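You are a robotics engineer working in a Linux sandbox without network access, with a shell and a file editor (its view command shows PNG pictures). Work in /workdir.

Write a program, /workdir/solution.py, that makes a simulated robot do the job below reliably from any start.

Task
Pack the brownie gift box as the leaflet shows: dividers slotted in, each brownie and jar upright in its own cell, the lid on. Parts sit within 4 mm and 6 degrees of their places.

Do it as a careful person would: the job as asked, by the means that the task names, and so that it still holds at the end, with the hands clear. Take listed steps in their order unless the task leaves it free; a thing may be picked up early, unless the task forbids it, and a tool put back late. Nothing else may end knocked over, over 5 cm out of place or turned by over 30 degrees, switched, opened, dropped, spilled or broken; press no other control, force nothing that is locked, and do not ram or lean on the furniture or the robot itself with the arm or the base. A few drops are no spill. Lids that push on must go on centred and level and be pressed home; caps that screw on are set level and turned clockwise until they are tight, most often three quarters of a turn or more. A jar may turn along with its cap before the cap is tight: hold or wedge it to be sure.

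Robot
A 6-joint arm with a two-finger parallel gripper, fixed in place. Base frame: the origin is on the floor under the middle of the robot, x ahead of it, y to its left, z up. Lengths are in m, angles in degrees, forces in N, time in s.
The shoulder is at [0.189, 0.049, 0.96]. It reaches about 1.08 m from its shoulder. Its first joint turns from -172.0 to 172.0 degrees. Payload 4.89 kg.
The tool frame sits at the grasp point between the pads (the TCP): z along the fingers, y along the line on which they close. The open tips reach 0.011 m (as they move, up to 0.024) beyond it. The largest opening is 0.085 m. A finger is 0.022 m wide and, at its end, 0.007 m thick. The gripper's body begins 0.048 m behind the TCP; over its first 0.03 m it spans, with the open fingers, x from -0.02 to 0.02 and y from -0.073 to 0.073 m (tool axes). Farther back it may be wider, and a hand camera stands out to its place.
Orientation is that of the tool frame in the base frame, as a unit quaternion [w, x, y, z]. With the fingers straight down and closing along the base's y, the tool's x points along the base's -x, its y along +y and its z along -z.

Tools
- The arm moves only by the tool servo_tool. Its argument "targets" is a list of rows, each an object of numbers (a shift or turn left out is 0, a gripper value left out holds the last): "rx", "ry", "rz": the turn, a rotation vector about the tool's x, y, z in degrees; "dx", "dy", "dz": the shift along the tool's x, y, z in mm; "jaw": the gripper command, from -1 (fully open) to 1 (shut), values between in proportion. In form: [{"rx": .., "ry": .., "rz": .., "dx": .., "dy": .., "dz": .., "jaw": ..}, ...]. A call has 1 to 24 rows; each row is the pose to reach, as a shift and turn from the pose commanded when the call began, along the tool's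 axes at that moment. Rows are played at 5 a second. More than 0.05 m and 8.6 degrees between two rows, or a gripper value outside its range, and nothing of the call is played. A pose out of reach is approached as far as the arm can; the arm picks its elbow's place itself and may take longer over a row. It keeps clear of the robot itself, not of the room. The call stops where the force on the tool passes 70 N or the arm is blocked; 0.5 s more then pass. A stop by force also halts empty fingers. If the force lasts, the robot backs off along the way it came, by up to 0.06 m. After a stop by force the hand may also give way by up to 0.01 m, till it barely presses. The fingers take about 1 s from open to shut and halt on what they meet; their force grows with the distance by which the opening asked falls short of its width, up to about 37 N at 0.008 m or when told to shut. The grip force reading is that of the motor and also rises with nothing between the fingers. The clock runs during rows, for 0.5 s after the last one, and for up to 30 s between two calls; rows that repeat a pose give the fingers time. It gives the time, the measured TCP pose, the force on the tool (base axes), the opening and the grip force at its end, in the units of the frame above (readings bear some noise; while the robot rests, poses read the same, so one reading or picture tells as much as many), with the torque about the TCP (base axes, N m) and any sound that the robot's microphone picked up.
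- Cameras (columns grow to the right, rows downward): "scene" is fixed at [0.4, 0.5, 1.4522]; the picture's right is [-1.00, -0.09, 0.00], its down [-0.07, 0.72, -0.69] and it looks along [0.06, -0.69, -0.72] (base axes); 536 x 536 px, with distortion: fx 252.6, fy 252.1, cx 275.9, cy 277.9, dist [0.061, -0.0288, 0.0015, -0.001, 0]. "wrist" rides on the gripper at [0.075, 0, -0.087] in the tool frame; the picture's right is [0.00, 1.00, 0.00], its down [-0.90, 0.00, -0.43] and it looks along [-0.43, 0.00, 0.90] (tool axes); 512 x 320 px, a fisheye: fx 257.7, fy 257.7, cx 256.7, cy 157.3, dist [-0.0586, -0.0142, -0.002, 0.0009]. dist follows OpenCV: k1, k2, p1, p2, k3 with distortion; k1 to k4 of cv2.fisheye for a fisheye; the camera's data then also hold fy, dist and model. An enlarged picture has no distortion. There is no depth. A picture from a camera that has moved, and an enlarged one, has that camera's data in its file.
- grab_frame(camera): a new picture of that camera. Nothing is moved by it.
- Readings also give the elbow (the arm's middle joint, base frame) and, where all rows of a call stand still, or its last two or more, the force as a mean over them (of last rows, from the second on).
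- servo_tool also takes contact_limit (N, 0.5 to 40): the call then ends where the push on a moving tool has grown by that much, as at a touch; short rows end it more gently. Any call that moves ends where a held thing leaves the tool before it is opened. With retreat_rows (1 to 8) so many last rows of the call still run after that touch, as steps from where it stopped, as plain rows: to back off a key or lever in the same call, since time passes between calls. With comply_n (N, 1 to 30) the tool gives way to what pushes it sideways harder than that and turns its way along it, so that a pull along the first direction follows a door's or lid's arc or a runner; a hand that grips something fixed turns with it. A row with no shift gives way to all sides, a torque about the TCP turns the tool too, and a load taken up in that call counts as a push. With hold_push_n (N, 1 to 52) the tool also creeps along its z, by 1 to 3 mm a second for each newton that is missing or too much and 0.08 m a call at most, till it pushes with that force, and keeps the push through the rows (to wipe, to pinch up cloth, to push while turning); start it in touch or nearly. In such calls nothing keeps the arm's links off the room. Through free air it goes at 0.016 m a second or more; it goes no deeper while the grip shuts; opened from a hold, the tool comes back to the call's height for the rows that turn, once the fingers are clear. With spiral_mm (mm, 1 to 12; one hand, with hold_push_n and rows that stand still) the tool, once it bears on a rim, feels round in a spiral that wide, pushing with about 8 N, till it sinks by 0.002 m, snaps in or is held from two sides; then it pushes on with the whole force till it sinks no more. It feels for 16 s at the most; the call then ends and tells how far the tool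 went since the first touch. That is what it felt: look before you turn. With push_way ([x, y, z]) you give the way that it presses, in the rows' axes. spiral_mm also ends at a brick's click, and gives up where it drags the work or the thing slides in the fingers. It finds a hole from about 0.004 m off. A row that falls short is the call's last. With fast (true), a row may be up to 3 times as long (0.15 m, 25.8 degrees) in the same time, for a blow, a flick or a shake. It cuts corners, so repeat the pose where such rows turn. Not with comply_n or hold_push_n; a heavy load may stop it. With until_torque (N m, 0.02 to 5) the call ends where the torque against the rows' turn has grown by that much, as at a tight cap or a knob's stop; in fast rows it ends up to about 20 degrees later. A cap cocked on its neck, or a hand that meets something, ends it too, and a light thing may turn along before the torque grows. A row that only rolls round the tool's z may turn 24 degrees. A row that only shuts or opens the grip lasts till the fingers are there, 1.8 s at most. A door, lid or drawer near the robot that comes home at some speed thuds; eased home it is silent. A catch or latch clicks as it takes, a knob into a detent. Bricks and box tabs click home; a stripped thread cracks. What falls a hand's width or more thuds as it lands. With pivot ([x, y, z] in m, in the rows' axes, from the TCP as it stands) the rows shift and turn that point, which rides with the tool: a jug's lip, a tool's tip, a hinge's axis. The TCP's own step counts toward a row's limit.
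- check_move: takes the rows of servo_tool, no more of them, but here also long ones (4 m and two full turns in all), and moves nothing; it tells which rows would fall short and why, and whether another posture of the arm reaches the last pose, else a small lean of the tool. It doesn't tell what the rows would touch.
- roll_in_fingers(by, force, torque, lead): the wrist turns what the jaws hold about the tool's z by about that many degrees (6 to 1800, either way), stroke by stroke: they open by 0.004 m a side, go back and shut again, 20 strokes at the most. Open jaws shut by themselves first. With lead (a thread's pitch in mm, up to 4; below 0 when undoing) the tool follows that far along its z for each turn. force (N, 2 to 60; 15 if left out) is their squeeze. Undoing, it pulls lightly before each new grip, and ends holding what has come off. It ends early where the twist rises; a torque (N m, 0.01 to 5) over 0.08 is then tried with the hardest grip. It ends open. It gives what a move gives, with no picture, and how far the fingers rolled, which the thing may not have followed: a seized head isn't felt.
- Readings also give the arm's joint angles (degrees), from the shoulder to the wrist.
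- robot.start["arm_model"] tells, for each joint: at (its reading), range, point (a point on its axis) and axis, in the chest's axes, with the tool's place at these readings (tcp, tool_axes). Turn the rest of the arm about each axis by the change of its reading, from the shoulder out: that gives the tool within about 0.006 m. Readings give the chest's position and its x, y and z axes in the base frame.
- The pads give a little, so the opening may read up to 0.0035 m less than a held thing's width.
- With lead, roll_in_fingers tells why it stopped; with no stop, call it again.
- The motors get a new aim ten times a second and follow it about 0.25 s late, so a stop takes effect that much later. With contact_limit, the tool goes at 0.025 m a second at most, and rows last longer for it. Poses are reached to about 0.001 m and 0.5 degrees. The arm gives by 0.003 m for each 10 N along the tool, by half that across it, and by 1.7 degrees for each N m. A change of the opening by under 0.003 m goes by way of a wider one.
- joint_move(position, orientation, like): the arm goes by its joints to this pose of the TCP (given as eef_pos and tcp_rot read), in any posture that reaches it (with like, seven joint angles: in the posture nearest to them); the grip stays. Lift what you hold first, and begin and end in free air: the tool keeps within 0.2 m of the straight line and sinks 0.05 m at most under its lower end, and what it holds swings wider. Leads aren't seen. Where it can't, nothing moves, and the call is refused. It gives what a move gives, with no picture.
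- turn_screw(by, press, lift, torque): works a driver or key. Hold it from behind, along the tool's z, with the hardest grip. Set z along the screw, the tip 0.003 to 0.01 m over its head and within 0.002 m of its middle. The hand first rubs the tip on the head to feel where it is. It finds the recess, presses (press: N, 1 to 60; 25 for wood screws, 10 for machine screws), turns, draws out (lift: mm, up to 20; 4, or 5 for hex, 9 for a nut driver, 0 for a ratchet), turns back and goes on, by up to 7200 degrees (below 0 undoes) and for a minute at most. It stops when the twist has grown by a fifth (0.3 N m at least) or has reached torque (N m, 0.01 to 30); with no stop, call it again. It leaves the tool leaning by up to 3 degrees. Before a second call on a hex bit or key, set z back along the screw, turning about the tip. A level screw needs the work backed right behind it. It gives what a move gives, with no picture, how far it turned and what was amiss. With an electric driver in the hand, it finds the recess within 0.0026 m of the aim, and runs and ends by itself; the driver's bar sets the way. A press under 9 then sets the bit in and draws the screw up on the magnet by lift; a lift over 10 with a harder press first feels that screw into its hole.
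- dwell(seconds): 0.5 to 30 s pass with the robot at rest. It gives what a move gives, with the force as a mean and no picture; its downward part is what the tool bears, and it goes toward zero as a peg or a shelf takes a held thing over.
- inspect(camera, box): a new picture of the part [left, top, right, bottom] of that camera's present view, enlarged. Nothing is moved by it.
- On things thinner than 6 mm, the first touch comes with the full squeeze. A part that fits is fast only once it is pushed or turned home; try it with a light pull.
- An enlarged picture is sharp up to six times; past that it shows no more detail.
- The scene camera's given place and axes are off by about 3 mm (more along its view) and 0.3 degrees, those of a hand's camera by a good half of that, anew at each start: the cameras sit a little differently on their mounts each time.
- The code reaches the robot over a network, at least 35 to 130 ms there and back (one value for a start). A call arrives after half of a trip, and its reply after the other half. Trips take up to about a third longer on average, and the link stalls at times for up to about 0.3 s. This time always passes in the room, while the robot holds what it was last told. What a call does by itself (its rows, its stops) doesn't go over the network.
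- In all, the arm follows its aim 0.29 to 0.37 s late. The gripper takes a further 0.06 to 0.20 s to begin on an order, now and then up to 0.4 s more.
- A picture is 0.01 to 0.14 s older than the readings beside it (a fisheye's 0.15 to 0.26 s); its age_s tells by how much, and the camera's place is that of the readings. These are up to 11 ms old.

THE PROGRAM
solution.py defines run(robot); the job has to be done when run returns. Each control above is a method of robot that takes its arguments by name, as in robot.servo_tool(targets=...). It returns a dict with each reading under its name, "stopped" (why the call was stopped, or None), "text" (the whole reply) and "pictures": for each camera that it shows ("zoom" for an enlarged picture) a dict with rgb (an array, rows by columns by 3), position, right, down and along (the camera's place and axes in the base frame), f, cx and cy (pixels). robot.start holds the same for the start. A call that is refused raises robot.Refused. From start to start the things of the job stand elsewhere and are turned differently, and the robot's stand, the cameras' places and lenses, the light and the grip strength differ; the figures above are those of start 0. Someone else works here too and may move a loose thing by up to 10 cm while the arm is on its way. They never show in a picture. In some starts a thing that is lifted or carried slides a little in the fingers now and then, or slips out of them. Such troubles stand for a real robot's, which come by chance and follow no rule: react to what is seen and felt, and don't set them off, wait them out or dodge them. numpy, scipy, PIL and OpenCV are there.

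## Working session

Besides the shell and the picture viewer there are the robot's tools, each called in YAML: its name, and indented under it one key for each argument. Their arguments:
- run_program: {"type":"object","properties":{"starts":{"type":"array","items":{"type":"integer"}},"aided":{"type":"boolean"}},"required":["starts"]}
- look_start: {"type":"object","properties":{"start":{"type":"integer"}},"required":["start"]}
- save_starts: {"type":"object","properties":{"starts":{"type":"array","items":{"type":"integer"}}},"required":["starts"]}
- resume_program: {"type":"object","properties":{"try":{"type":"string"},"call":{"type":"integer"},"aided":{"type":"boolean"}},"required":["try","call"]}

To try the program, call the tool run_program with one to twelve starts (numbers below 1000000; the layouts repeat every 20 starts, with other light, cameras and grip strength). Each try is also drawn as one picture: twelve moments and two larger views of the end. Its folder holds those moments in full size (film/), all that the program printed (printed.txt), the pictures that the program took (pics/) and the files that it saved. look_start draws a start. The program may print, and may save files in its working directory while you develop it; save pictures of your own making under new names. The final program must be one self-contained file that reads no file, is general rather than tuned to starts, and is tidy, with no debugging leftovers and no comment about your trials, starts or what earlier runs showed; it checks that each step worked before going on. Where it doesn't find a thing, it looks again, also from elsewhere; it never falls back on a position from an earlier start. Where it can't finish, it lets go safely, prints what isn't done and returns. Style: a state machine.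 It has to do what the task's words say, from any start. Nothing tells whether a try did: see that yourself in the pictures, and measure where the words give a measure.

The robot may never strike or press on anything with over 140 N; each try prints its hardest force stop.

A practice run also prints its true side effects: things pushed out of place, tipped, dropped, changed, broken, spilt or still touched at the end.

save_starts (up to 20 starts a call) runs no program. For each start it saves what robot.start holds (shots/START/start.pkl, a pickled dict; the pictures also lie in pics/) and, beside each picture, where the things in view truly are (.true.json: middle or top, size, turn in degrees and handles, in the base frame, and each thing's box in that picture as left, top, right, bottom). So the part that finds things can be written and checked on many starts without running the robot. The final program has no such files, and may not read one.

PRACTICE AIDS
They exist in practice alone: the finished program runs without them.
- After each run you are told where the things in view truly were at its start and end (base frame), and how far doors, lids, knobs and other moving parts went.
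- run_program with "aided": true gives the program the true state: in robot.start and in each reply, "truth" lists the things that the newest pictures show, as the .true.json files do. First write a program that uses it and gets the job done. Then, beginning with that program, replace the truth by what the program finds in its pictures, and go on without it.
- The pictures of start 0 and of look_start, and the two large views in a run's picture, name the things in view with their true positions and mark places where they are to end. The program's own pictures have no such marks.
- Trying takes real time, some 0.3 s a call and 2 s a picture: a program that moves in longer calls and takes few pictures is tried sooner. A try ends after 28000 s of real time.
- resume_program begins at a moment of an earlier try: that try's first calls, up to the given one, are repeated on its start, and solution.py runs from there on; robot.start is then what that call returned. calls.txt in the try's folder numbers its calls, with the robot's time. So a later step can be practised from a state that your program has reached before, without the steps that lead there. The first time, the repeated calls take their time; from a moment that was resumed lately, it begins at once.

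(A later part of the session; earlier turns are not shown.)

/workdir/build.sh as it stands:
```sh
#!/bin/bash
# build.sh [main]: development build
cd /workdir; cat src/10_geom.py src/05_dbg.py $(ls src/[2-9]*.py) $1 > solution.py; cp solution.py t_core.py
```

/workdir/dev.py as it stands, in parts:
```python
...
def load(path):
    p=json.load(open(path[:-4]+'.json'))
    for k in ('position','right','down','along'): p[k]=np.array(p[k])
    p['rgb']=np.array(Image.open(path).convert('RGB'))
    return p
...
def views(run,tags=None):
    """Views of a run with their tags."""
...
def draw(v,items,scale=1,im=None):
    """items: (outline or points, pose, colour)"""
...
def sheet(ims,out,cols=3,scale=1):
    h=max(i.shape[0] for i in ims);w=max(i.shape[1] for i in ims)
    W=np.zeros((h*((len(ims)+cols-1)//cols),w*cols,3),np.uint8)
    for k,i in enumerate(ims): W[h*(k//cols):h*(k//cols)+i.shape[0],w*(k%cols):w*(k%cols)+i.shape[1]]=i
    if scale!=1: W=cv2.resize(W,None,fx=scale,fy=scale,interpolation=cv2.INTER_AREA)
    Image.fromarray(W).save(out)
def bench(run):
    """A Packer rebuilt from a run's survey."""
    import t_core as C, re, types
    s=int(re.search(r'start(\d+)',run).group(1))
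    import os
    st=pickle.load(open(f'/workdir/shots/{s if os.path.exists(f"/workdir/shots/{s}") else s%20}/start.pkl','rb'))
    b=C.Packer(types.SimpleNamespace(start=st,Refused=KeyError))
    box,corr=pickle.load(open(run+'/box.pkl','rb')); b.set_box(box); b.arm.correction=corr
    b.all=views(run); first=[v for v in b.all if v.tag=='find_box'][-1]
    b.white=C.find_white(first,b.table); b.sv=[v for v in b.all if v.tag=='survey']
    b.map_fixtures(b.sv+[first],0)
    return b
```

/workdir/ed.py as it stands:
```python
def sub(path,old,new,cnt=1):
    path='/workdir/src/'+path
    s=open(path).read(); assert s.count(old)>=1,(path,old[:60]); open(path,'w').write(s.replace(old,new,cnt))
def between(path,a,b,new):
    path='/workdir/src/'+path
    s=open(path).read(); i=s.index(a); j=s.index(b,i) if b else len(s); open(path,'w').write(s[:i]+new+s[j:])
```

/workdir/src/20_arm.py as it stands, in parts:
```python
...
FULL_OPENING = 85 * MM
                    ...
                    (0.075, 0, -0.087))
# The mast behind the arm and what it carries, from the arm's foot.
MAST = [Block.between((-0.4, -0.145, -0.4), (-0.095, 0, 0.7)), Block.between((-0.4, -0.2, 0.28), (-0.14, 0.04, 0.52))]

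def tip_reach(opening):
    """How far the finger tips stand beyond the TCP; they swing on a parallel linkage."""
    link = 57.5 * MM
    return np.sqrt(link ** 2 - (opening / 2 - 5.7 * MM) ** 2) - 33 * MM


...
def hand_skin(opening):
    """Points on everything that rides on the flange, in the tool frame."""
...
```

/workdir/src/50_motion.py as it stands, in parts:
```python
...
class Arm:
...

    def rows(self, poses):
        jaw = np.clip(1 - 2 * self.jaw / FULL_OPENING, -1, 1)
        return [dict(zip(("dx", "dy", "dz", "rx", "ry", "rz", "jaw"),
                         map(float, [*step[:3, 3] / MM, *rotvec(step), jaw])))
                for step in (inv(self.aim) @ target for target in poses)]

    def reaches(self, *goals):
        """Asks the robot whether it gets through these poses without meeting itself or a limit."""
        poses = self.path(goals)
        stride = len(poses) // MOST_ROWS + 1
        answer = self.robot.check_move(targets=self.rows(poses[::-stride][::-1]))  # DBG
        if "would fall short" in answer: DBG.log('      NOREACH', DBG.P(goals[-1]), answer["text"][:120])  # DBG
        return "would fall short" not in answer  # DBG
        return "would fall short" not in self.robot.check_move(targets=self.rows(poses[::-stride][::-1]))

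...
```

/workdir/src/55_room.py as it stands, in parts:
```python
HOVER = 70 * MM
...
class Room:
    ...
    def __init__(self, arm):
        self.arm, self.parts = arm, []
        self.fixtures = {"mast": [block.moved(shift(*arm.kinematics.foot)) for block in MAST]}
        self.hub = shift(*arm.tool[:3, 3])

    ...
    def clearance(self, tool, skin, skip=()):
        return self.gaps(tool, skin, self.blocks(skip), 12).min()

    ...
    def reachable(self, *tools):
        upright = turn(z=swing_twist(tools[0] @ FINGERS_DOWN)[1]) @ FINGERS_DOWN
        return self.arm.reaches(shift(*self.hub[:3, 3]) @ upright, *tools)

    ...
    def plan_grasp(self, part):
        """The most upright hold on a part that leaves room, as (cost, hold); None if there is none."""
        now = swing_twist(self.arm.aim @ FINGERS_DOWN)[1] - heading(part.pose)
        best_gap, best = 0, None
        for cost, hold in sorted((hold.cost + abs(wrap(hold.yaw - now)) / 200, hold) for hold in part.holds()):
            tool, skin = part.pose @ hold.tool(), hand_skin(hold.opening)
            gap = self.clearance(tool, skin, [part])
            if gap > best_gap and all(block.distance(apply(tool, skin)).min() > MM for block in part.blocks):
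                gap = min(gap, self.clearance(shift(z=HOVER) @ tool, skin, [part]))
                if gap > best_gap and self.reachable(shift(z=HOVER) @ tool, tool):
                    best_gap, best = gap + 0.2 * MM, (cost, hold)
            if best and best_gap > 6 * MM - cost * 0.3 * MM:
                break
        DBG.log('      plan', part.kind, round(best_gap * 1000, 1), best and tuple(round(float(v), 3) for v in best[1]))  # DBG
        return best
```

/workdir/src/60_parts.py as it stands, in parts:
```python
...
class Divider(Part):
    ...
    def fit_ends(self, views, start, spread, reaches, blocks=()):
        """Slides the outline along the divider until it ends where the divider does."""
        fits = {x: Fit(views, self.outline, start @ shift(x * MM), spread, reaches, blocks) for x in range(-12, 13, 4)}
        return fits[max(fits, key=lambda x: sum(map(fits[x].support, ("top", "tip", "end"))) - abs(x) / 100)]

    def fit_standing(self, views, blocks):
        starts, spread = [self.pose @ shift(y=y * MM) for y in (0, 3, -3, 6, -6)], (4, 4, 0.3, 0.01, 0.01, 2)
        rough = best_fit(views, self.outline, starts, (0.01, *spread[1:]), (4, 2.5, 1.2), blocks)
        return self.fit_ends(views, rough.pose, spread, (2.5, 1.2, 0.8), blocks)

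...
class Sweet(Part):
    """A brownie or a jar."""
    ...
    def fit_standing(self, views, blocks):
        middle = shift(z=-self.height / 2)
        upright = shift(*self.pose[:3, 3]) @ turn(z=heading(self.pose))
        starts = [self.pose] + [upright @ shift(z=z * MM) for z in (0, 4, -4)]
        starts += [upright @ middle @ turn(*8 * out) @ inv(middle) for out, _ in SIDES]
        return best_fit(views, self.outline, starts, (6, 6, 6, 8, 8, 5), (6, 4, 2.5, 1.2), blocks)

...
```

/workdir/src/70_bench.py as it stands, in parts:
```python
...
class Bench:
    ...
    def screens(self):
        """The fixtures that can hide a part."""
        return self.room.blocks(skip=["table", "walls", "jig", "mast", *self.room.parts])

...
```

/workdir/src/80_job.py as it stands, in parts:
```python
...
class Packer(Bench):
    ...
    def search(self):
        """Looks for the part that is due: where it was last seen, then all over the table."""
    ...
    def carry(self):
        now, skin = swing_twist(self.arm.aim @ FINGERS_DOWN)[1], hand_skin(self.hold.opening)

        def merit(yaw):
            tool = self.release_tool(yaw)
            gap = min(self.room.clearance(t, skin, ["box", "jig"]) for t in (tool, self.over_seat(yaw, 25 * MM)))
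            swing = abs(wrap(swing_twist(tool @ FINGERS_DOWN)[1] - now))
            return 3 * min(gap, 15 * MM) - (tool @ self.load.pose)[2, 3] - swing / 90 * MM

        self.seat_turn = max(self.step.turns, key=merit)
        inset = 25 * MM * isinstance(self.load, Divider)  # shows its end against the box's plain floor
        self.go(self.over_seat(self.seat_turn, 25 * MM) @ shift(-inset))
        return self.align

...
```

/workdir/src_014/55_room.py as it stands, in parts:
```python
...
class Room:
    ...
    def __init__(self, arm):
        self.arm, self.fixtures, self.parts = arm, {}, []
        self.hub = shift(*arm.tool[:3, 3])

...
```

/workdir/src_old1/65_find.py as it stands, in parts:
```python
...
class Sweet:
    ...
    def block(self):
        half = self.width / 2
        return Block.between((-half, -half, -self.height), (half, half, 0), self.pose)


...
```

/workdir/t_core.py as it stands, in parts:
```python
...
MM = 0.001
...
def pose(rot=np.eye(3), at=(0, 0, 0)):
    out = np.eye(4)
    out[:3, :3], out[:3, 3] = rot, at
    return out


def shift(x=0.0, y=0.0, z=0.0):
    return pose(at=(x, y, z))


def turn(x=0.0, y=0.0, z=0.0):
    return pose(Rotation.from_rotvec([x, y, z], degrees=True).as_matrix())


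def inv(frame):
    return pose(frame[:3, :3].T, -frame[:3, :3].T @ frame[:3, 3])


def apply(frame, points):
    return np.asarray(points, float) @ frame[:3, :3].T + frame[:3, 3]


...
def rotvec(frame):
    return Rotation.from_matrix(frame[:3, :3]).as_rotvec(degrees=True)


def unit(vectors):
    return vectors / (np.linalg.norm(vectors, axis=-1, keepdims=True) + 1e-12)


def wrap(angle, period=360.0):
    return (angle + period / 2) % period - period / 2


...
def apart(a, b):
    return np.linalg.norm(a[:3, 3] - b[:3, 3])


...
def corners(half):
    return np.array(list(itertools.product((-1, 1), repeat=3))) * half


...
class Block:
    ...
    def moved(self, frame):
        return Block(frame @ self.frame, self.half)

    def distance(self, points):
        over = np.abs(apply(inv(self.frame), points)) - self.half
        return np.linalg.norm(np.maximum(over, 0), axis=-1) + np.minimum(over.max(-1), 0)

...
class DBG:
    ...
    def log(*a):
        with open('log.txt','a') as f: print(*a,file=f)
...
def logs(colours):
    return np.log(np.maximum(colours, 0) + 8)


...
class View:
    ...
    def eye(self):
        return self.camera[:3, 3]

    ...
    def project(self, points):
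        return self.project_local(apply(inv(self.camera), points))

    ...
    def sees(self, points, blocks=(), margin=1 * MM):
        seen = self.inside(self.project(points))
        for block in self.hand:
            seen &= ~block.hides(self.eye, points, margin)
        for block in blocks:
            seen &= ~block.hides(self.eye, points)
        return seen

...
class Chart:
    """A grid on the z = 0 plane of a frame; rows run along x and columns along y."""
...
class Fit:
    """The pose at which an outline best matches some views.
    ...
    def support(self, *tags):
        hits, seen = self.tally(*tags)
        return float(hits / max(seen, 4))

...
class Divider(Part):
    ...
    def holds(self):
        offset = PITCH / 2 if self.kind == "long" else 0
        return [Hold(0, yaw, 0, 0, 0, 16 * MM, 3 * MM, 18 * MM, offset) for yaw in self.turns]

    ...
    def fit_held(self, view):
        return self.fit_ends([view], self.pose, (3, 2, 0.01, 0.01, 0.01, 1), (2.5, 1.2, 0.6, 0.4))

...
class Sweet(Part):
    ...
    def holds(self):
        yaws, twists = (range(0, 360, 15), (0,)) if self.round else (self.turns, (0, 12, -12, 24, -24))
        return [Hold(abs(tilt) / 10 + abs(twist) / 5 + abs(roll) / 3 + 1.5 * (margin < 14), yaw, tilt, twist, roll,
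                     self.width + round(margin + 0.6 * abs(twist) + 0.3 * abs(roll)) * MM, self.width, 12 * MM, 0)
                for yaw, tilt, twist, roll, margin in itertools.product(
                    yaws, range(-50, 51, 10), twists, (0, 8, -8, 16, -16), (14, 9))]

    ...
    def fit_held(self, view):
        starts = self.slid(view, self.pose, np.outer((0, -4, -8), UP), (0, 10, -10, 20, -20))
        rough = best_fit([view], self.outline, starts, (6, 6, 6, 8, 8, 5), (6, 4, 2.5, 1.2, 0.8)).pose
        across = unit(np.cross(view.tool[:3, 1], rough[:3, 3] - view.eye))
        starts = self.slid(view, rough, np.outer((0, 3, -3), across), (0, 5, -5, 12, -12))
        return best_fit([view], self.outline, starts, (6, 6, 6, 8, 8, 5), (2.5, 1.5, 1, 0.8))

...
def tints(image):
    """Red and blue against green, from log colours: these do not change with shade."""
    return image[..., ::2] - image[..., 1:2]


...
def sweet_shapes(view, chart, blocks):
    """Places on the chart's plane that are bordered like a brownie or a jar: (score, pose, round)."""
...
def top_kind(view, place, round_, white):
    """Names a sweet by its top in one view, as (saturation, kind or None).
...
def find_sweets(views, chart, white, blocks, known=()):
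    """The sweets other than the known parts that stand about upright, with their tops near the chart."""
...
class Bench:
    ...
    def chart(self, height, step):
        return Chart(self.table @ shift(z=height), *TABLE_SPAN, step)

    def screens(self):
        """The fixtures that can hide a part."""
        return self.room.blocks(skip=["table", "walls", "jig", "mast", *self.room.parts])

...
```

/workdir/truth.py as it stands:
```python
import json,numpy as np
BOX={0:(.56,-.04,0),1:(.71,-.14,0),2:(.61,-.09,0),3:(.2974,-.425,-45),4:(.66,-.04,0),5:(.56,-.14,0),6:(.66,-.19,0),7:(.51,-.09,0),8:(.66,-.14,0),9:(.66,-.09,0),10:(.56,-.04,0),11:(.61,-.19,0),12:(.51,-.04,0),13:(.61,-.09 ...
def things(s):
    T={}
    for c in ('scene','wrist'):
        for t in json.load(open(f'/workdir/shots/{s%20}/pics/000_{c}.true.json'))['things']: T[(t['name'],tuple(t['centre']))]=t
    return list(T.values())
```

```bash
cd /workdir && cat > /tmp/e.py <<'EOF'
from ed import *
between('20_arm.py','# The mast behind','\n\ndef tip_reach','')
sub('55_room.py','''        self.arm, self.parts = arm, []
        self.fixtures = {"mast": [block.moved(shift(*arm.kinematics.foot)) for block in MAST]}
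''','''        self.arm, self.fixtures, self.parts = arm, {}, []
''')
sub('70_bench.py','"jig", "mast", ','"jig", ')
between('50_motion.py','    def rows(','    def reaches','''    def rows(self, poses):
        """The rows for these poses; their turns run on past half a turn."""
        rows, angles, jaw = [], np.zeros(3), np.clip(1 - 2 * self.jaw / FULL_OPENING, -1, 1)
        for step in inv(self.aim) @ np.array(poses):
            short = rotvec(step)
            angles = min(short, short - 360 * unit(short), key=lambda new: np.linalg.norm(new - angles))
            rows.append(dict(zip(("dx", "dy", "dz", "rx", "ry", "rz", "jaw"),
                                 map(float, [*step[:3, 3] / MM, *angles, jaw]))))
        return rows

''')
between('55_room.py','''        best_gap, best = 0, None
        for cost''','''        DBG.log('      plan''','''        best_gap, best, reachable = 0, None, {}
        for cost, hold in sorted((hold.cost + abs(wrap(hold.yaw - now)) / 200, hold) for hold in part.holds()):
            tool, skin, way = part.pose @ hold.tool(), hand_skin(hold.opening), (hold.yaw, hold.tilt, hold.roll)
            gap = self.clearance(tool, skin, [part]) if reachable.get(way, True) else 0
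            if gap > best_gap and all(block.distance(apply(tool, skin)).min() > MM for block in part.blocks):
                gap = min(gap, self.clearance(shift(z=HOVER) @ tool, skin, [part]))
                if gap > best_gap:
                    reachable[way] = self.reachable(shift(z=HOVER) @ tool, tool)
                    best_gap, best = (gap + 0.2 * MM, (cost, hold)) if reachable[way] else (best_gap, best)
            if best and best_gap > 6 * MM - cost * 0.3 * MM:
                break
''')
EOF
python3 /tmp/e.py; sed -n 1,12p src/20_arm.py; for s in 83 84 93; do grep -B12 -A32 "SETBACK.*did not go in" runs/021_start$s/log.txt | grep "view\|held\|insert \|SETBACK\|remeasure" | cut -c1-150; echo; done; grep -B6 -A16 "SETBACK.*locate blondie" runs/021_start79/log.txt runs/021_start93/log.txt -h | grep -v " t[0-9]\|route"| cut -c1-150
```

```text
# ---------------------------------------------------------------- hand and arm

FULL_OPENING = 85 * MM
FINGERS_DOWN = turn(y=180)
CAMERA_MOUNT = pose(Rotation.from_euler("ZXZ", [-90, 25.5, 180], degrees=True).as_matrix(),
                    (0.075, 0, -0.087))


def tip_reach(opening):
    """How far the finger tips stand beyond the TCP; they swing on a parallel linkage."""
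    link = 57.5 * MM
    view 23 align
      held 0.79 0.95 [-12.6  -0.1  -0. ] [-0.   0.   0.2]
insert short #131
      insert False [-0.6 -1.1 40.2] [ 0.2 -0.2  0.1] 40.3 [-0.8  0.7  0.1]
SETBACK 192.3 insert short the part did not go in stopped in row 6: the force on [ 12. -51.  90.]
    view 24 align
      held 0.9 0.98 [ 0.7  0.3 -0. ] [0.  0.  0.2]
insert short #145
      insert True [-0.6 -0.2 -0.2] [-0.2  0.3  0. ] -0.2 [-0.9 -0.6  0. ]
    view 25 check

    view 26 align
      held 0.87 1.0 [-0.2 -0.1 -0. ] [-0.   0.   0.5]
insert short #147
      insert False [-1.9  1.6 37.3] [ 0.1  0.5 -0.2] 37.3 [0.2 0.6 0. ]
SETBACK 218.1 insert short the part did not go in stopped in row 7: the force on [-1. 52. 87.]
    view 27 align
      held 0.85 1.0 [-0.1  0.1 -0. ] [-0.  -0.   0.5]
insert short #161
      insert True [-0.2 -0.1  0. ] [-0.1 -0.1  0.2] 0.0 [0.2 0.4 0.1]
    view 28 check

    view 14 align
      held 0.96 0.98 [ 0.4 -0.1  0. ] [ 0.   0.  -0.3]
insert long #67
      insert False [ 0.2  0.5 34.7] [-0.   0.1 -0.1] 34.7 [-0.7 -0.6  0.6]
SETBACK 104.5 insert long the part did not go in stopped in row 7: the force on [-24.  25.  85.]
    view 15 align
      held 0.96 0.99 [-1.5  0.   0. ] [ 0.   0.  -0.3]
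insert long #81
      insert True [ 0.6 -0.2 -0.2] [ 0.   0.3 -0.4] -0.1 [-1.7  0.9 10.7]
    view 16 check

      plan blondie 17.8 (0.0, 180.0, 0.0, 0.0, 0.0, 0.055, 0.041, 0.012, 0.0)
    view 87 locate
      remeasure blondie 0.48 0.83 [ 0.2  3.5 -0.1] [-7.4  6.  -0.1] z 0.0032 lean 1.3
      shape 0.87 blondie [ 0.655 -0.388  0.777] 0.86 0.99
SETBACK 610.0 locate blondie the part is not where it was None [  44. -256.  115.]
recover blondie #482
search blondie #484
      NOREACH [ 634.4 -394.9  943.6] [  0. 174.  -0.] would fall short: row 14, 15, 16, 17, 18 (row 14: joint 6 at its end (1 is at the shoulder); sho
    view 88 search
      remeasure blondie 0.84 1.0 [-0.5  0.5  2. ] [-0.5  1.6  0. ] z 0.0086 lean 0.7
locate blondie #489
      plan blondie 28.7 (0.0, 0.0, 0.0, 0.0, 0.0, 0.055, 0.041, 0.012, 0.0)
    view 89 locate
      remeasure blondie 0.93 0.93 [ 0.4 -0.4 -1.5] [ 0.3 -0.5  0.3] z 0.0071 lean 0.4
grasp blondie #493
--
      plan blondie 22.3 (1.0, 180.0, 10.0, 0.0, 0.0, 0.055, 0.041, 0.012, 0.0)
      plan blondie 10.2 (0.0, 270.0, 0.0, 0.0, 0.0, 0.055, 0.041, 0.012, 0.0)
    view 81 locate
      remeasure blondie 0.06 0.55 [-0.4 -0.3  0.7] [-7.8 -3.4  1.1] z 0.0057 lean 7.6
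SETBACK 595.1 locate blondie the part is not where it was None [111. -92. 114.]
recover blondie #481
search blondie #483
    view 82 search
      shape 0.59 toffee [ 0.857 -0.22   0.772] 0.59 0.0
locate blondie #487
      plan blondie 11.0 (3.0, 180.0, 30.0, 0.0, 0.0, 0.055, 0.041, 0.012, 0.0)
      plan blondie 22.3 (1.0, 180.0, 10.0, 0.0, 0.0, 0.055, 0.041, 0.012, 0.0)
    view 83 locate
      remeasure blondie 0.98 0.96 [0.3 0.  0.2] [-0.4  0.8 -0.2] z 0.0083 lean 0.2
grasp blondie #494
```

```bash
cd /workdir && ./build.sh && grep "MAP" runs/021*/log.txt | cut -c1-170; grep -n "blondie" runs/021_start78/log.txt | cut -c1-140 | tail -32; python3 - <<'EOF'
from dev import *; from t_core import *
DBG.log=lambda *a:None
ims=[]
for v in views('runs/021_start83',[23,24]):
    hold=Divider('short',np.eye(4)).holds()[0]; p=Divider('short',v.tool@inv(hold.tool(True)))
    for x in range(-12,13,4):
        f=Fit([v],p.outline,p.pose@shift(x*MM),(3,2,.01,.01,.01,1),(2.5,1.2,.6,.4)); print(v.n,x,np.round((inv(p.pose)@f.pose)[0,3]*1000,1),[round(f.support(t),2) for t in('top','tip','end')])
    ims.append(draw(v,[(p.outline,p.fit_held(v).pose,(0,255,255))]))
sheet(ims,'v/a.png',2)
EOF
```

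```text
runs/021_start103/log.txt:      MAP 16 ['long', 'long', 'shor', 'shor', 'shor', 'lid', 'toff', 'jar', 'toff', 'toff', 'rasp', 'toff', 'rasp', 'jar', 'pist', 'pist']
runs/021_start78/log.txt:      MAP 17 ['long', 'long', 'shor', 'shor', 'shor', 'lid', 'toff', 'toff', 'toff', 'pist', 'toff', 'jar', 'rasp', 'jar', 'blon', 'pist', 'rasp'
runs/021_start79/log.txt:      MAP 18 ['long', 'long', 'shor', 'shor', 'shor', 'lid', 'toff', 'toff', 'jar', 'rasp', 'toff', 'jar', 'toff', 'rasp', 'pist', 'pist', 'blon'
runs/021_start83/log.txt:      MAP 17 ['long', 'long', 'shor', 'shor', 'shor', 'lid', 'toff', 'jar', 'toff', 'rasp', 'toff', 'rasp', 'jar', 'toff', 'blon', 'pist', 'pist'
runs/021_start84/log.txt:      MAP 18 ['long', 'long', 'shor', 'shor', 'shor', 'lid', 'toff', 'jar', 'toff', 'toff', 'rasp', 'blon', 'jar', 'blon', 'rasp', 'toff', 'pist'
runs/021_start93/log.txt:      MAP 17 ['long', 'long', 'shor', 'shor', 'shor', 'lid', 'toff', 'jar', 'jar', 'toff', 'toff', 'blon', 'rasp', 'pist', 'rasp', 'toff', 'pist'
1026:      plan blondie 16.7 (0.0, 270.0, 0.0, 0.0, 0.0, 0.055, 0.041, 0.012, 0.0)
1030:      remeasure blondie 0.98 0.99 [-0.1  1.2  1.5] [-1.7 -4.5  0.1] z 0.0015 lean 0.3
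1031:grasp blondie #814
1032:      plan blondie 21.3 (0.0, 270.0, 0.0, 0.0, 0.0, 0.055, 0.041, 0.012, 0.0)
1038:carry blondie #820
1041:align blondie #822
1044:insert blondie #823
1050:confirm blondie #827
1053:release blondie #828
1056:check blondie #830
1063:locate blondie #835
1064:search blondie #835
1087:SETBACK 632.3 search blondie the part is nowhere to be seen None [-55. 279. 240.]
1088:recover blondie #859
1090:locate blondie #860
1091:search blondie #860
1114:SETBACK 657.0 search blondie the part is nowhere to be seen None [-52. 281. 241.]
1115:recover blondie #884
1117:locate blondie #885
1118:search blondie #885
1131:      shape 0.98 blondie [ 0.89  -0.432  0.77 ] 1.0 0.92
1132:locate blondie #897
1133:      plan blondie 9.8 (3.0, 270.0, 30.0, 0.0, 0.0, 0.055, 0.041, 0.012, 0.0)
1138:      remeasure blondie 0.93 0.98 [0.6 1.5 1. ] [-1.1  0.3 -0.3] z 0.0011 lean 0.3
1139:grasp blondie #903
1140:      plan blondie 14.0 (3.0, 270.0, 30.0, 0.0, 0.0, 0.055, 0.041, 0.012, 0.0)
1146:carry blondie #909
1149:align blondie #911
1152:insert blondie #912
1158:confirm blondie #916
1161:release blondie #917
1164:check blondie #919
23 -12 -12.3 [0.83, 0.62, 0.94]
23 -8 -7.7 [0.89, 0.34, 0.89]
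23 -4 -4.0 [0.87, 0.25, 0.0]
23 0 0.6 [0.85, 0.44, 0.67]
23 4 4.0 [0.8, 0.47, 0.0]
23 8 8.0 [0.74, 0.5, 0.0]
23 12 12.0 [0.68, 0.44, 0.0]
24 -12 -11.8 [0.82, 0.67, 1.0]
24 -8 -9.2 [0.87, 0.6, 1.0]
24 -4 -4.0 [0.92, 0.54, 0.0]
24 0 0.6 [0.94, 0.72, 0.98]
24 4 4.0 [0.93, 0.59, 0.0]
24 8 8.0 [0.92, 0.44, 0.0]
24 12 12.0 [0.89, 0.47, 0.0]
```

View /workdir/v/a.png

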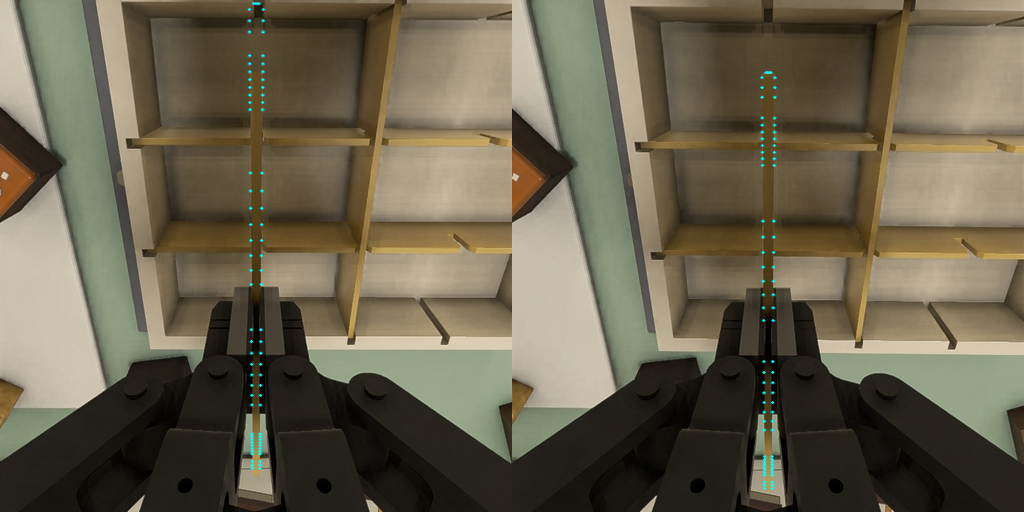

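```bash
cd /workdir && cat > /tmp/e.py <<'EOF'
from ed import *
sub('80_job.py','@ shift(-inset))','@ shift(-inset, inset / 2))')
sub('60_parts.py','- abs(x) / 100)','- abs(x) / 60)')
EOF
python3 /tmp/e.py; ./build.sh; cat > t_bl.py <<'EOF'
from dev import *; from t_core import *; import truth,re
DBG.log=lambda *a:None
ims=[]
for run in ['runs/021_start103','runs/021_start78','runs/021_start83','runs/021_start93']:
    b=bench(run); s=int(re.search(r'start(\d+)',run).group(1))
    found=find_sweets(b.sv,b.chart(.034,1.5*MM),b.white,b.screens())
    for t in truth.things(s):
        c=np.array(t['centre'])
        if ('blond' in t['name'] or 'brownie' in t['name']) and not any(np.linalg.norm(f.pose[:2,3]-c[:2])<.02 for f in found):
            P=shift(*c+(0,0,.015))@turn(z=t.get('turn',t.get('turn_deg',0)) if not isinstance(t.get('turn'),list) else 0)
            sh=[x for v in b.sv for x in sweet_shapes(v,Chart(shift(*c[:2],.774),(-.08,.08),(-.08,.08),.0015),b.screens()) if apart(x[1],P)<.012]
            print(s,t['name'],c,[round(x[0],2) for x in sh])
            if sh:
                pl=max(sh,key=lambda x:x[0])[1]; f=Sweet('b',pl).fit_standing(b.sv,b.screens()); print('  fit',f.support('top','seam'),DBG.P(f.pose),[top_kind(v,f.pose,False,b.white) for v in b.sv if v.sees(apply(f.pose,corners([.012,.012,0])),b.screens()).all()])
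            for v in b.sv:
                if v.sees(c[None]+(0,0,.015),b.screens()).all():
                    u=v.project(c).astype(int); im=cv2.resize(cv2.getRectSubPix(v.rgb,(80,80),tuple(map(float,u))),(200,200),interpolation=cv2.INTER_CUBIC); cv2.putText(im,f'{s} {v.n}',(3,15),0,.5,(255,0,0)); ims.append(im)
sheet(ims,'v/a.png',6)
EOF
python3 t_bl.py
```

```text
103 blondie [ 0.236 -0.709  0.761] [0.86, 0.9, 0.57, 0.55]
  fit 0.8184029715401786 [ 236.9 -709.7  774.4] [0.2 2.  9.5] [(np.float64(0.10327003552136212), None), (np.float64(0.09667802765673675), 'blondie')]
78 blondie [ 0.89  -0.43   0.755] [0.97]
  fit 0.9988197088241577 [ 890.  -431.7  770.8] [ 2.9  1.  57.4] [(np.float64(0.1330637824914971), None)]
93 blondie [ 0.685 -0.474  0.761] [0.73, 0.91]
  fit 0.6305138766765594 [ 684.7 -475.6  777.8] [ 1.5  1.6 78.2] [(np.float64(0.1231544833237747), 'blondie'), (np.float64(0.276220831138014), None)]
```

View /workdir/v/a.png

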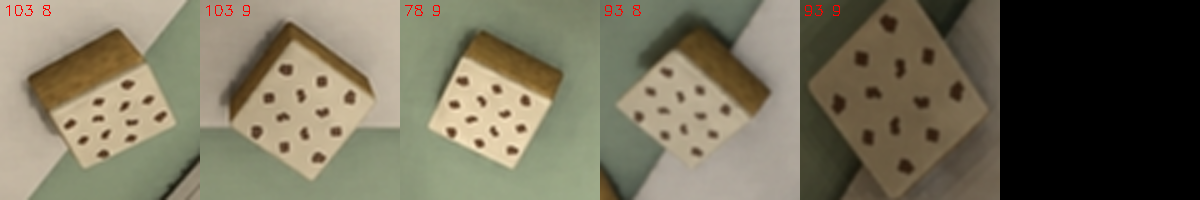

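```bash
cd /workdir && cat t_c3.py | head -40; cat t_c.py | head -50
```

```text
import sys,pickle,collections,types; from dev import *; from t_core import *
D=pickle.load(open('v/looks.pkl','rb')); R=collections.Counter()
class V:
    def __init__(s,im): s.im=im
    def project(s,p): return (p[...,[1,0]]*2000+51.5)
    def sample(s,u): return cv2.remap(s.im,u.astype(np.float32),None,cv2.INTER_LINEAR)
for d in D:
    for r in ((0,1) if d[1]=='empty' else (d[1]=='jar',)):
        R[(d[1],d[2],top_kind(V(d[3]),np.eye(4),bool(r),d[4])[1])]+=1
for k in sorted(R,key=str): print(k,R[k])
import sys,pickle; from dev import *; from t_core import *
import truth
DBG.log=lambda *a:None
KIND={'toffee sauce jar':'jar','toffee brownie':'toffee','pistachio brownie':'pistachio','raspberry brownie':'raspberry','blondie':'blondie'}
data=[]
def add(run,k,w,v,P,b): data.append((run,k,w,v.sample(v.project(Chart(P,(-.02575,.026),(-.02575,.026),MM/2).points)),b.white,v.n))
rng=np.random.default_rng(0)
for run in sys.argv[1:]:
    b=bench(run); s=int(run.split('start')[1])
    for t in truth.things(s):
        if t['name'] not in KIND: continue
        k=KIND[t['name']]; P=shift(*t['centre'])@shift(z=.017 if k=='jar' else .015)@turn(z=t['yaw'])
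        for v in b.sv:
            if v.sees(apply(P,corners([.02,.02,0])),b.screens()).all(): add(run,k,'sv',v,P,b)
    b.map_rack(b.sv)
    order=packing_order()[5:17]
    log=open(run+'/log.txt').read().split('\n'); idx={}; seen=-1; first=None
    for i,l in enumerate(log):
        if l.startswith('locate jar') and first is None: first=i
        if l.startswith('release') and l.split()[1] not in('long','short','lid'): seen+=1
        if l.strip().startswith('view') and l.split()[2]=='check' and 0<=seen<12 and log[i+1].strip().startswith('view') and log[i+3].startswith('SEAT'):
            w=log[i+3].split(); idx[int(l.split()[1])]=(seen,float(w[4])*MM,float(w[5])*MM,float(w[6]),float(w[3]))
    for v in b.all:
        if v.n in idx and idx[v.n][4]>.6:
            j,x,y,a,_=idx[v.n]; b.track_box(b.all[b.all.index(v)+1]); add(run,order[j].kind,'box',v,b.box@order[j].pose@shift(x,y)@turn(z=a),b)
            if j<9:
                P=b.box@order[-1].pose
                if b.all[b.all.index(v)+1].sees(apply(P,corners([.02,.02,0]))).all(): add(run,'empty','box',b.all[b.all.index(v)+1],P,b)
        if v.tag in('locate','search') and v.n>30:
            for _ in range(6):
                P=b.rack@shift(*rng.uniform(-1,1,2)*(.04,.07),-.015)@turn(z=rng.choice([0,0,rng.uniform(0,90)]))
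                if v.sees(apply(P,corners([.02,.02,0]))).all(): add(run,'empty','rack',v,P,b)
pickle.dump(data,open('v/looks.pkl','wb'))
```

```bash
cd /workdir && sed -i 's/    b.map_rack(b.sv)/    b.map_rack(b.sv)\n    if b.rack is None: continue/' t_c.py && time python3 t_c.py runs/012* runs/013* runs/014* runs/021_start{103,78,79,83,84,93} && python3 t_c3.py && cat > t_c6.py <<'EOF'
import sys,pickle,collections; from dev import *; from t_core import *
D=pickle.load(open('v/looks.pkl','rb'))
def feats(im,white):
    chart = Chart(np.eye(4), (-0.01975, 0.02), (-0.01975, 0.02), MM / 2)
    colours, local = (cv2.resize(grid, (40, 40), interpolation=cv2.INTER_AREA) for grid in (logs(cv2.remap(im,(chart.points[...,[1,0]]*2000+51.5).astype(np.float32),None,cv2.INTER_LINEAR)), chart.local))
    reach = np.linalg.norm(local, np.inf, axis=-1)
    tint, inner = tints(colours) - white, reach < 16 * MM
    med=np.median(tint[inner], 0); saturation = np.hypot(*med)
    richest = np.median(sorted(tint[reach < 20 * MM], key=np.linalg.norm)[-60:], 0)
    hue = np.degrees(np.arctan2(richest[1], richest[0]))
    relief = (colours - median_filter(colours, (9, 9, 1)))[inner]
    sector = (np.arctan2(local[..., 1], local[..., 0])[inner] // (np.pi / 4)).astype(int) % 8
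    dark=relief[:,1]<=np.percentile(relief[:,1],5)
    ft=np.median(tint[inner][dark],0)
    return (np.bincount(sector, np.abs(relief).max(1) > 0.08) > 3).sum(),np.percentile(relief[:, 1], 4),saturation,np.degrees(np.arctan2(med[1],med[0])),np.hypot(*richest),hue,np.hypot(*ft),np.degrees(np.arctan2(ft[1],ft[0]))
F=collections.defaultdict(list)
for d in D:
    if d[1]!='jar': F[d[1]].append(feats(d[3],d[4]))
print('sectors darkest sat medhue rich hue flecksat fleckhue')
for k in F: print(k,len(F[k])); print(np.round(np.percentile(F[k],[0,2,50,98,100],axis=0),2))
pickle.dump(dict(F),open('/tmp/F.pkl','wb'))
EOF
python3 t_c6.py
```

```text
bash:  7168 Killed                     python3 t_c.py runs/012* runs/013* runs/014* runs/021_start{103,78,79,83,84,93}

real	1m38.370s
user	1m21.991s
sys	0m10.392s
python3.13: can't open file '/workdir/t_c6.py': [Errno 2] No such file or directory
```

```bash
cd /workdir && free -g | head -2; python3 - <<'EOF'
s=open('t_c.py').read()
s=s.replace("pickle.dump(data,open('v/looks.pkl','wb'))","pickle.dump(data,open('v/looks_'+sys.argv[1].split('/')[1]+'.pkl','wb'))")
open('t_c.py','w').write(s)
EOF
ls -d runs/012* runs/013* runs/014* runs/021_start{103,78,79,83,84,93} | xargs -P2 -n1 python3 t_c.py 2>&1 | tail -3; python3 - <<'EOF'
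import glob,pickle
pickle.dump(sum((pickle.load(open(f,'rb')) for f in glob.glob('/workdir/v/looks_*.pkl')),[]),open('/workdir/v/looks.pkl','wb'))
EOF
python3 t_c3.py; cat > t_c6.py <<'EOF'
import sys,pickle,collections; from dev import *; from t_core import *
D=pickle.load(open('v/looks.pkl','rb'))
def feats(im,white):
    chart = Chart(np.eye(4), (-0.01975, 0.02), (-0.01975, 0.02), MM / 2)
    colours, local = (cv2.resize(grid, (40, 40), interpolation=cv2.INTER_AREA) for grid in (logs(cv2.remap(im,(chart.points[...,[1,0]]*2000+51.5).astype(np.float32),None,cv2.INTER_LINEAR)), chart.local))
    reach = np.linalg.norm(local, np.inf, axis=-1)
    tint, inner = tints(colours) - white, reach < 16 * MM
    med=np.median(tint[inner], 0); saturation = np.hypot(*med)
    richest = np.median(sorted(tint[reach < 20 * MM], key=np.linalg.norm)[-60:], 0)
    hue = np.degrees(np.arctan2(richest[1], richest[0]))
    relief = (colours - median_filter(colours, (9, 9, 1)))[inner]
    sector = (np.arctan2(local[..., 1], local[..., 0])[inner] // (np.pi / 4)).astype(int) % 8
    dark=relief[:,1]<=np.percentile(relief[:,1],5)
    ft=np.median(tint[inner][dark],0)
    return (np.bincount(sector, np.abs(relief).max(1) > 0.08) > 3).sum(),np.percentile(relief[:, 1], 4),saturation,np.degrees(np.arctan2(med[1],med[0])),np.hypot(*richest),hue,np.hypot(*ft),np.degrees(np.arctan2(ft[1],ft[0]))
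F=collections.defaultdict(list)
for d in D:
    if d[1]!='jar': F[d[1]].append(feats(d[3],d[4]))
print('sectors darkest sat medhue rich hue flecksat fleckhue')
for k in F: print(k,len(F[k])); print(np.round(np.percentile(F[k],[0,2,50,98,100],axis=0),2))
pickle.dump(dict(F),open('/tmp/F.pkl','wb'))
EOF
python3 t_c6.py
```

```text
               total        used        free      shared  buff/cache   available
Mem:               3           0           3           0           0           3
('blondie', 'box', 'blondie') 41
('blondie', 'sv', 'blondie') 38
('blondie', 'sv', None) 5
('empty', 'box', 'jar') 6
('empty', 'box', 'toffee') 1
('empty', 'box', None) 335
('empty', 'rack', 'jar') 252
('empty', 'rack', 'toffee') 4
('empty', 'rack', None) 342
('jar', 'box', 'jar') 51
('jar', 'sv', 'jar') 77
('pistachio', 'box', 'pistachio') 47
('pistachio', 'sv', 'pistachio') 87
('pistachio', 'sv', None) 2
('raspberry', 'box', 'raspberry') 41
('raspberry', 'box', None) 1
('raspberry', 'sv', 'raspberry') 90
('toffee', 'box', 'toffee') 109
('toffee', 'sv', 'toffee') 152
('toffee', 'sv', None) 3
sectors darkest sat medhue rich hue flecksat fleckhue
toffee 264
[[  7.    -0.3    0.01 -92.1    0.23 -68.66   0.03 -89.16]
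 [  8.    -0.27   0.02 -61.47   0.47 -66.5    0.04 -79.16]
 [  8.    -0.1    0.67 -50.56   0.97 -59.41   0.64 -52.44]
 [  8.    -0.03   0.98  30.5    1.29 -41.64   0.99 -30.03]
 [  8.    -0.03   1.03 113.94   1.37 -26.96   1.07 -23.46]]
pistachio 136
[[   8.     -0.5     0.24 -105.28    0.43 -110.59    0.4  -109.92]
 [   8.     -0.47    0.25 -104.17    0.45 -107.24    0.44 -109.76]
 [   8.     -0.35    0.44 -100.68    0.64 -101.66    0.62 -103.8 ]
 [   8.     -0.22    0.52  -95.55    0.84  -85.37    0.83  -98.84]
 [   8.     -0.19    0.53  -94.66    0.94  -82.76    0.88  -98.09]]
raspberry 132
[[  4.    -0.9    0.18 -24.19   0.52   1.19   0.23 -26.93]
 [  8.    -0.84   0.24   4.58   0.61   5.09   0.61   3.17]
 [  8.    -0.66   0.46  15.21   0.75  11.     0.76  10.89]
 [  8.    -0.4    0.56  18.56   0.99  15.16   0.99  14.87]
 [  8.    -0.07   0.58  18.93   1.06  15.89   1.06  15.77]]
blondie 84
[[   8.     -1.27    0.06 -135.92    0.2   -70.91    0.15  -66.23]
 [   8.     -1.11    0.07 -121.51    0.21  -68.04    0.2   -63.42]
 [   8.     -0.83    0.09  -71.85    0.35  -50.8     0.34  -48.88]
 [   8.     -0.46    0.22  -60.78    0.65  -34.66    0.63  -34.91]
 [   8.     -0.44    0.28  -60.16    0.8   -33.99    0.8   -34.06]]
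empty 470
[[  2.    -1.72   0.09 -82.32   0.21 -75.4    0.19 -75.46]
 [  2.    -1.35   0.09 -80.74   0.22 -73.48   0.19 -73.88]
 [  4.    -0.31   0.3  -60.1    0.57 -64.05   0.49 -63.11]
 [  7.    -0.03   0.38 -50.51   1.2  -55.19   1.15 -51.32]
 [  8.    -0.01   0.45 -48.68   1.29 -51.86   1.22 -35.95]]
```

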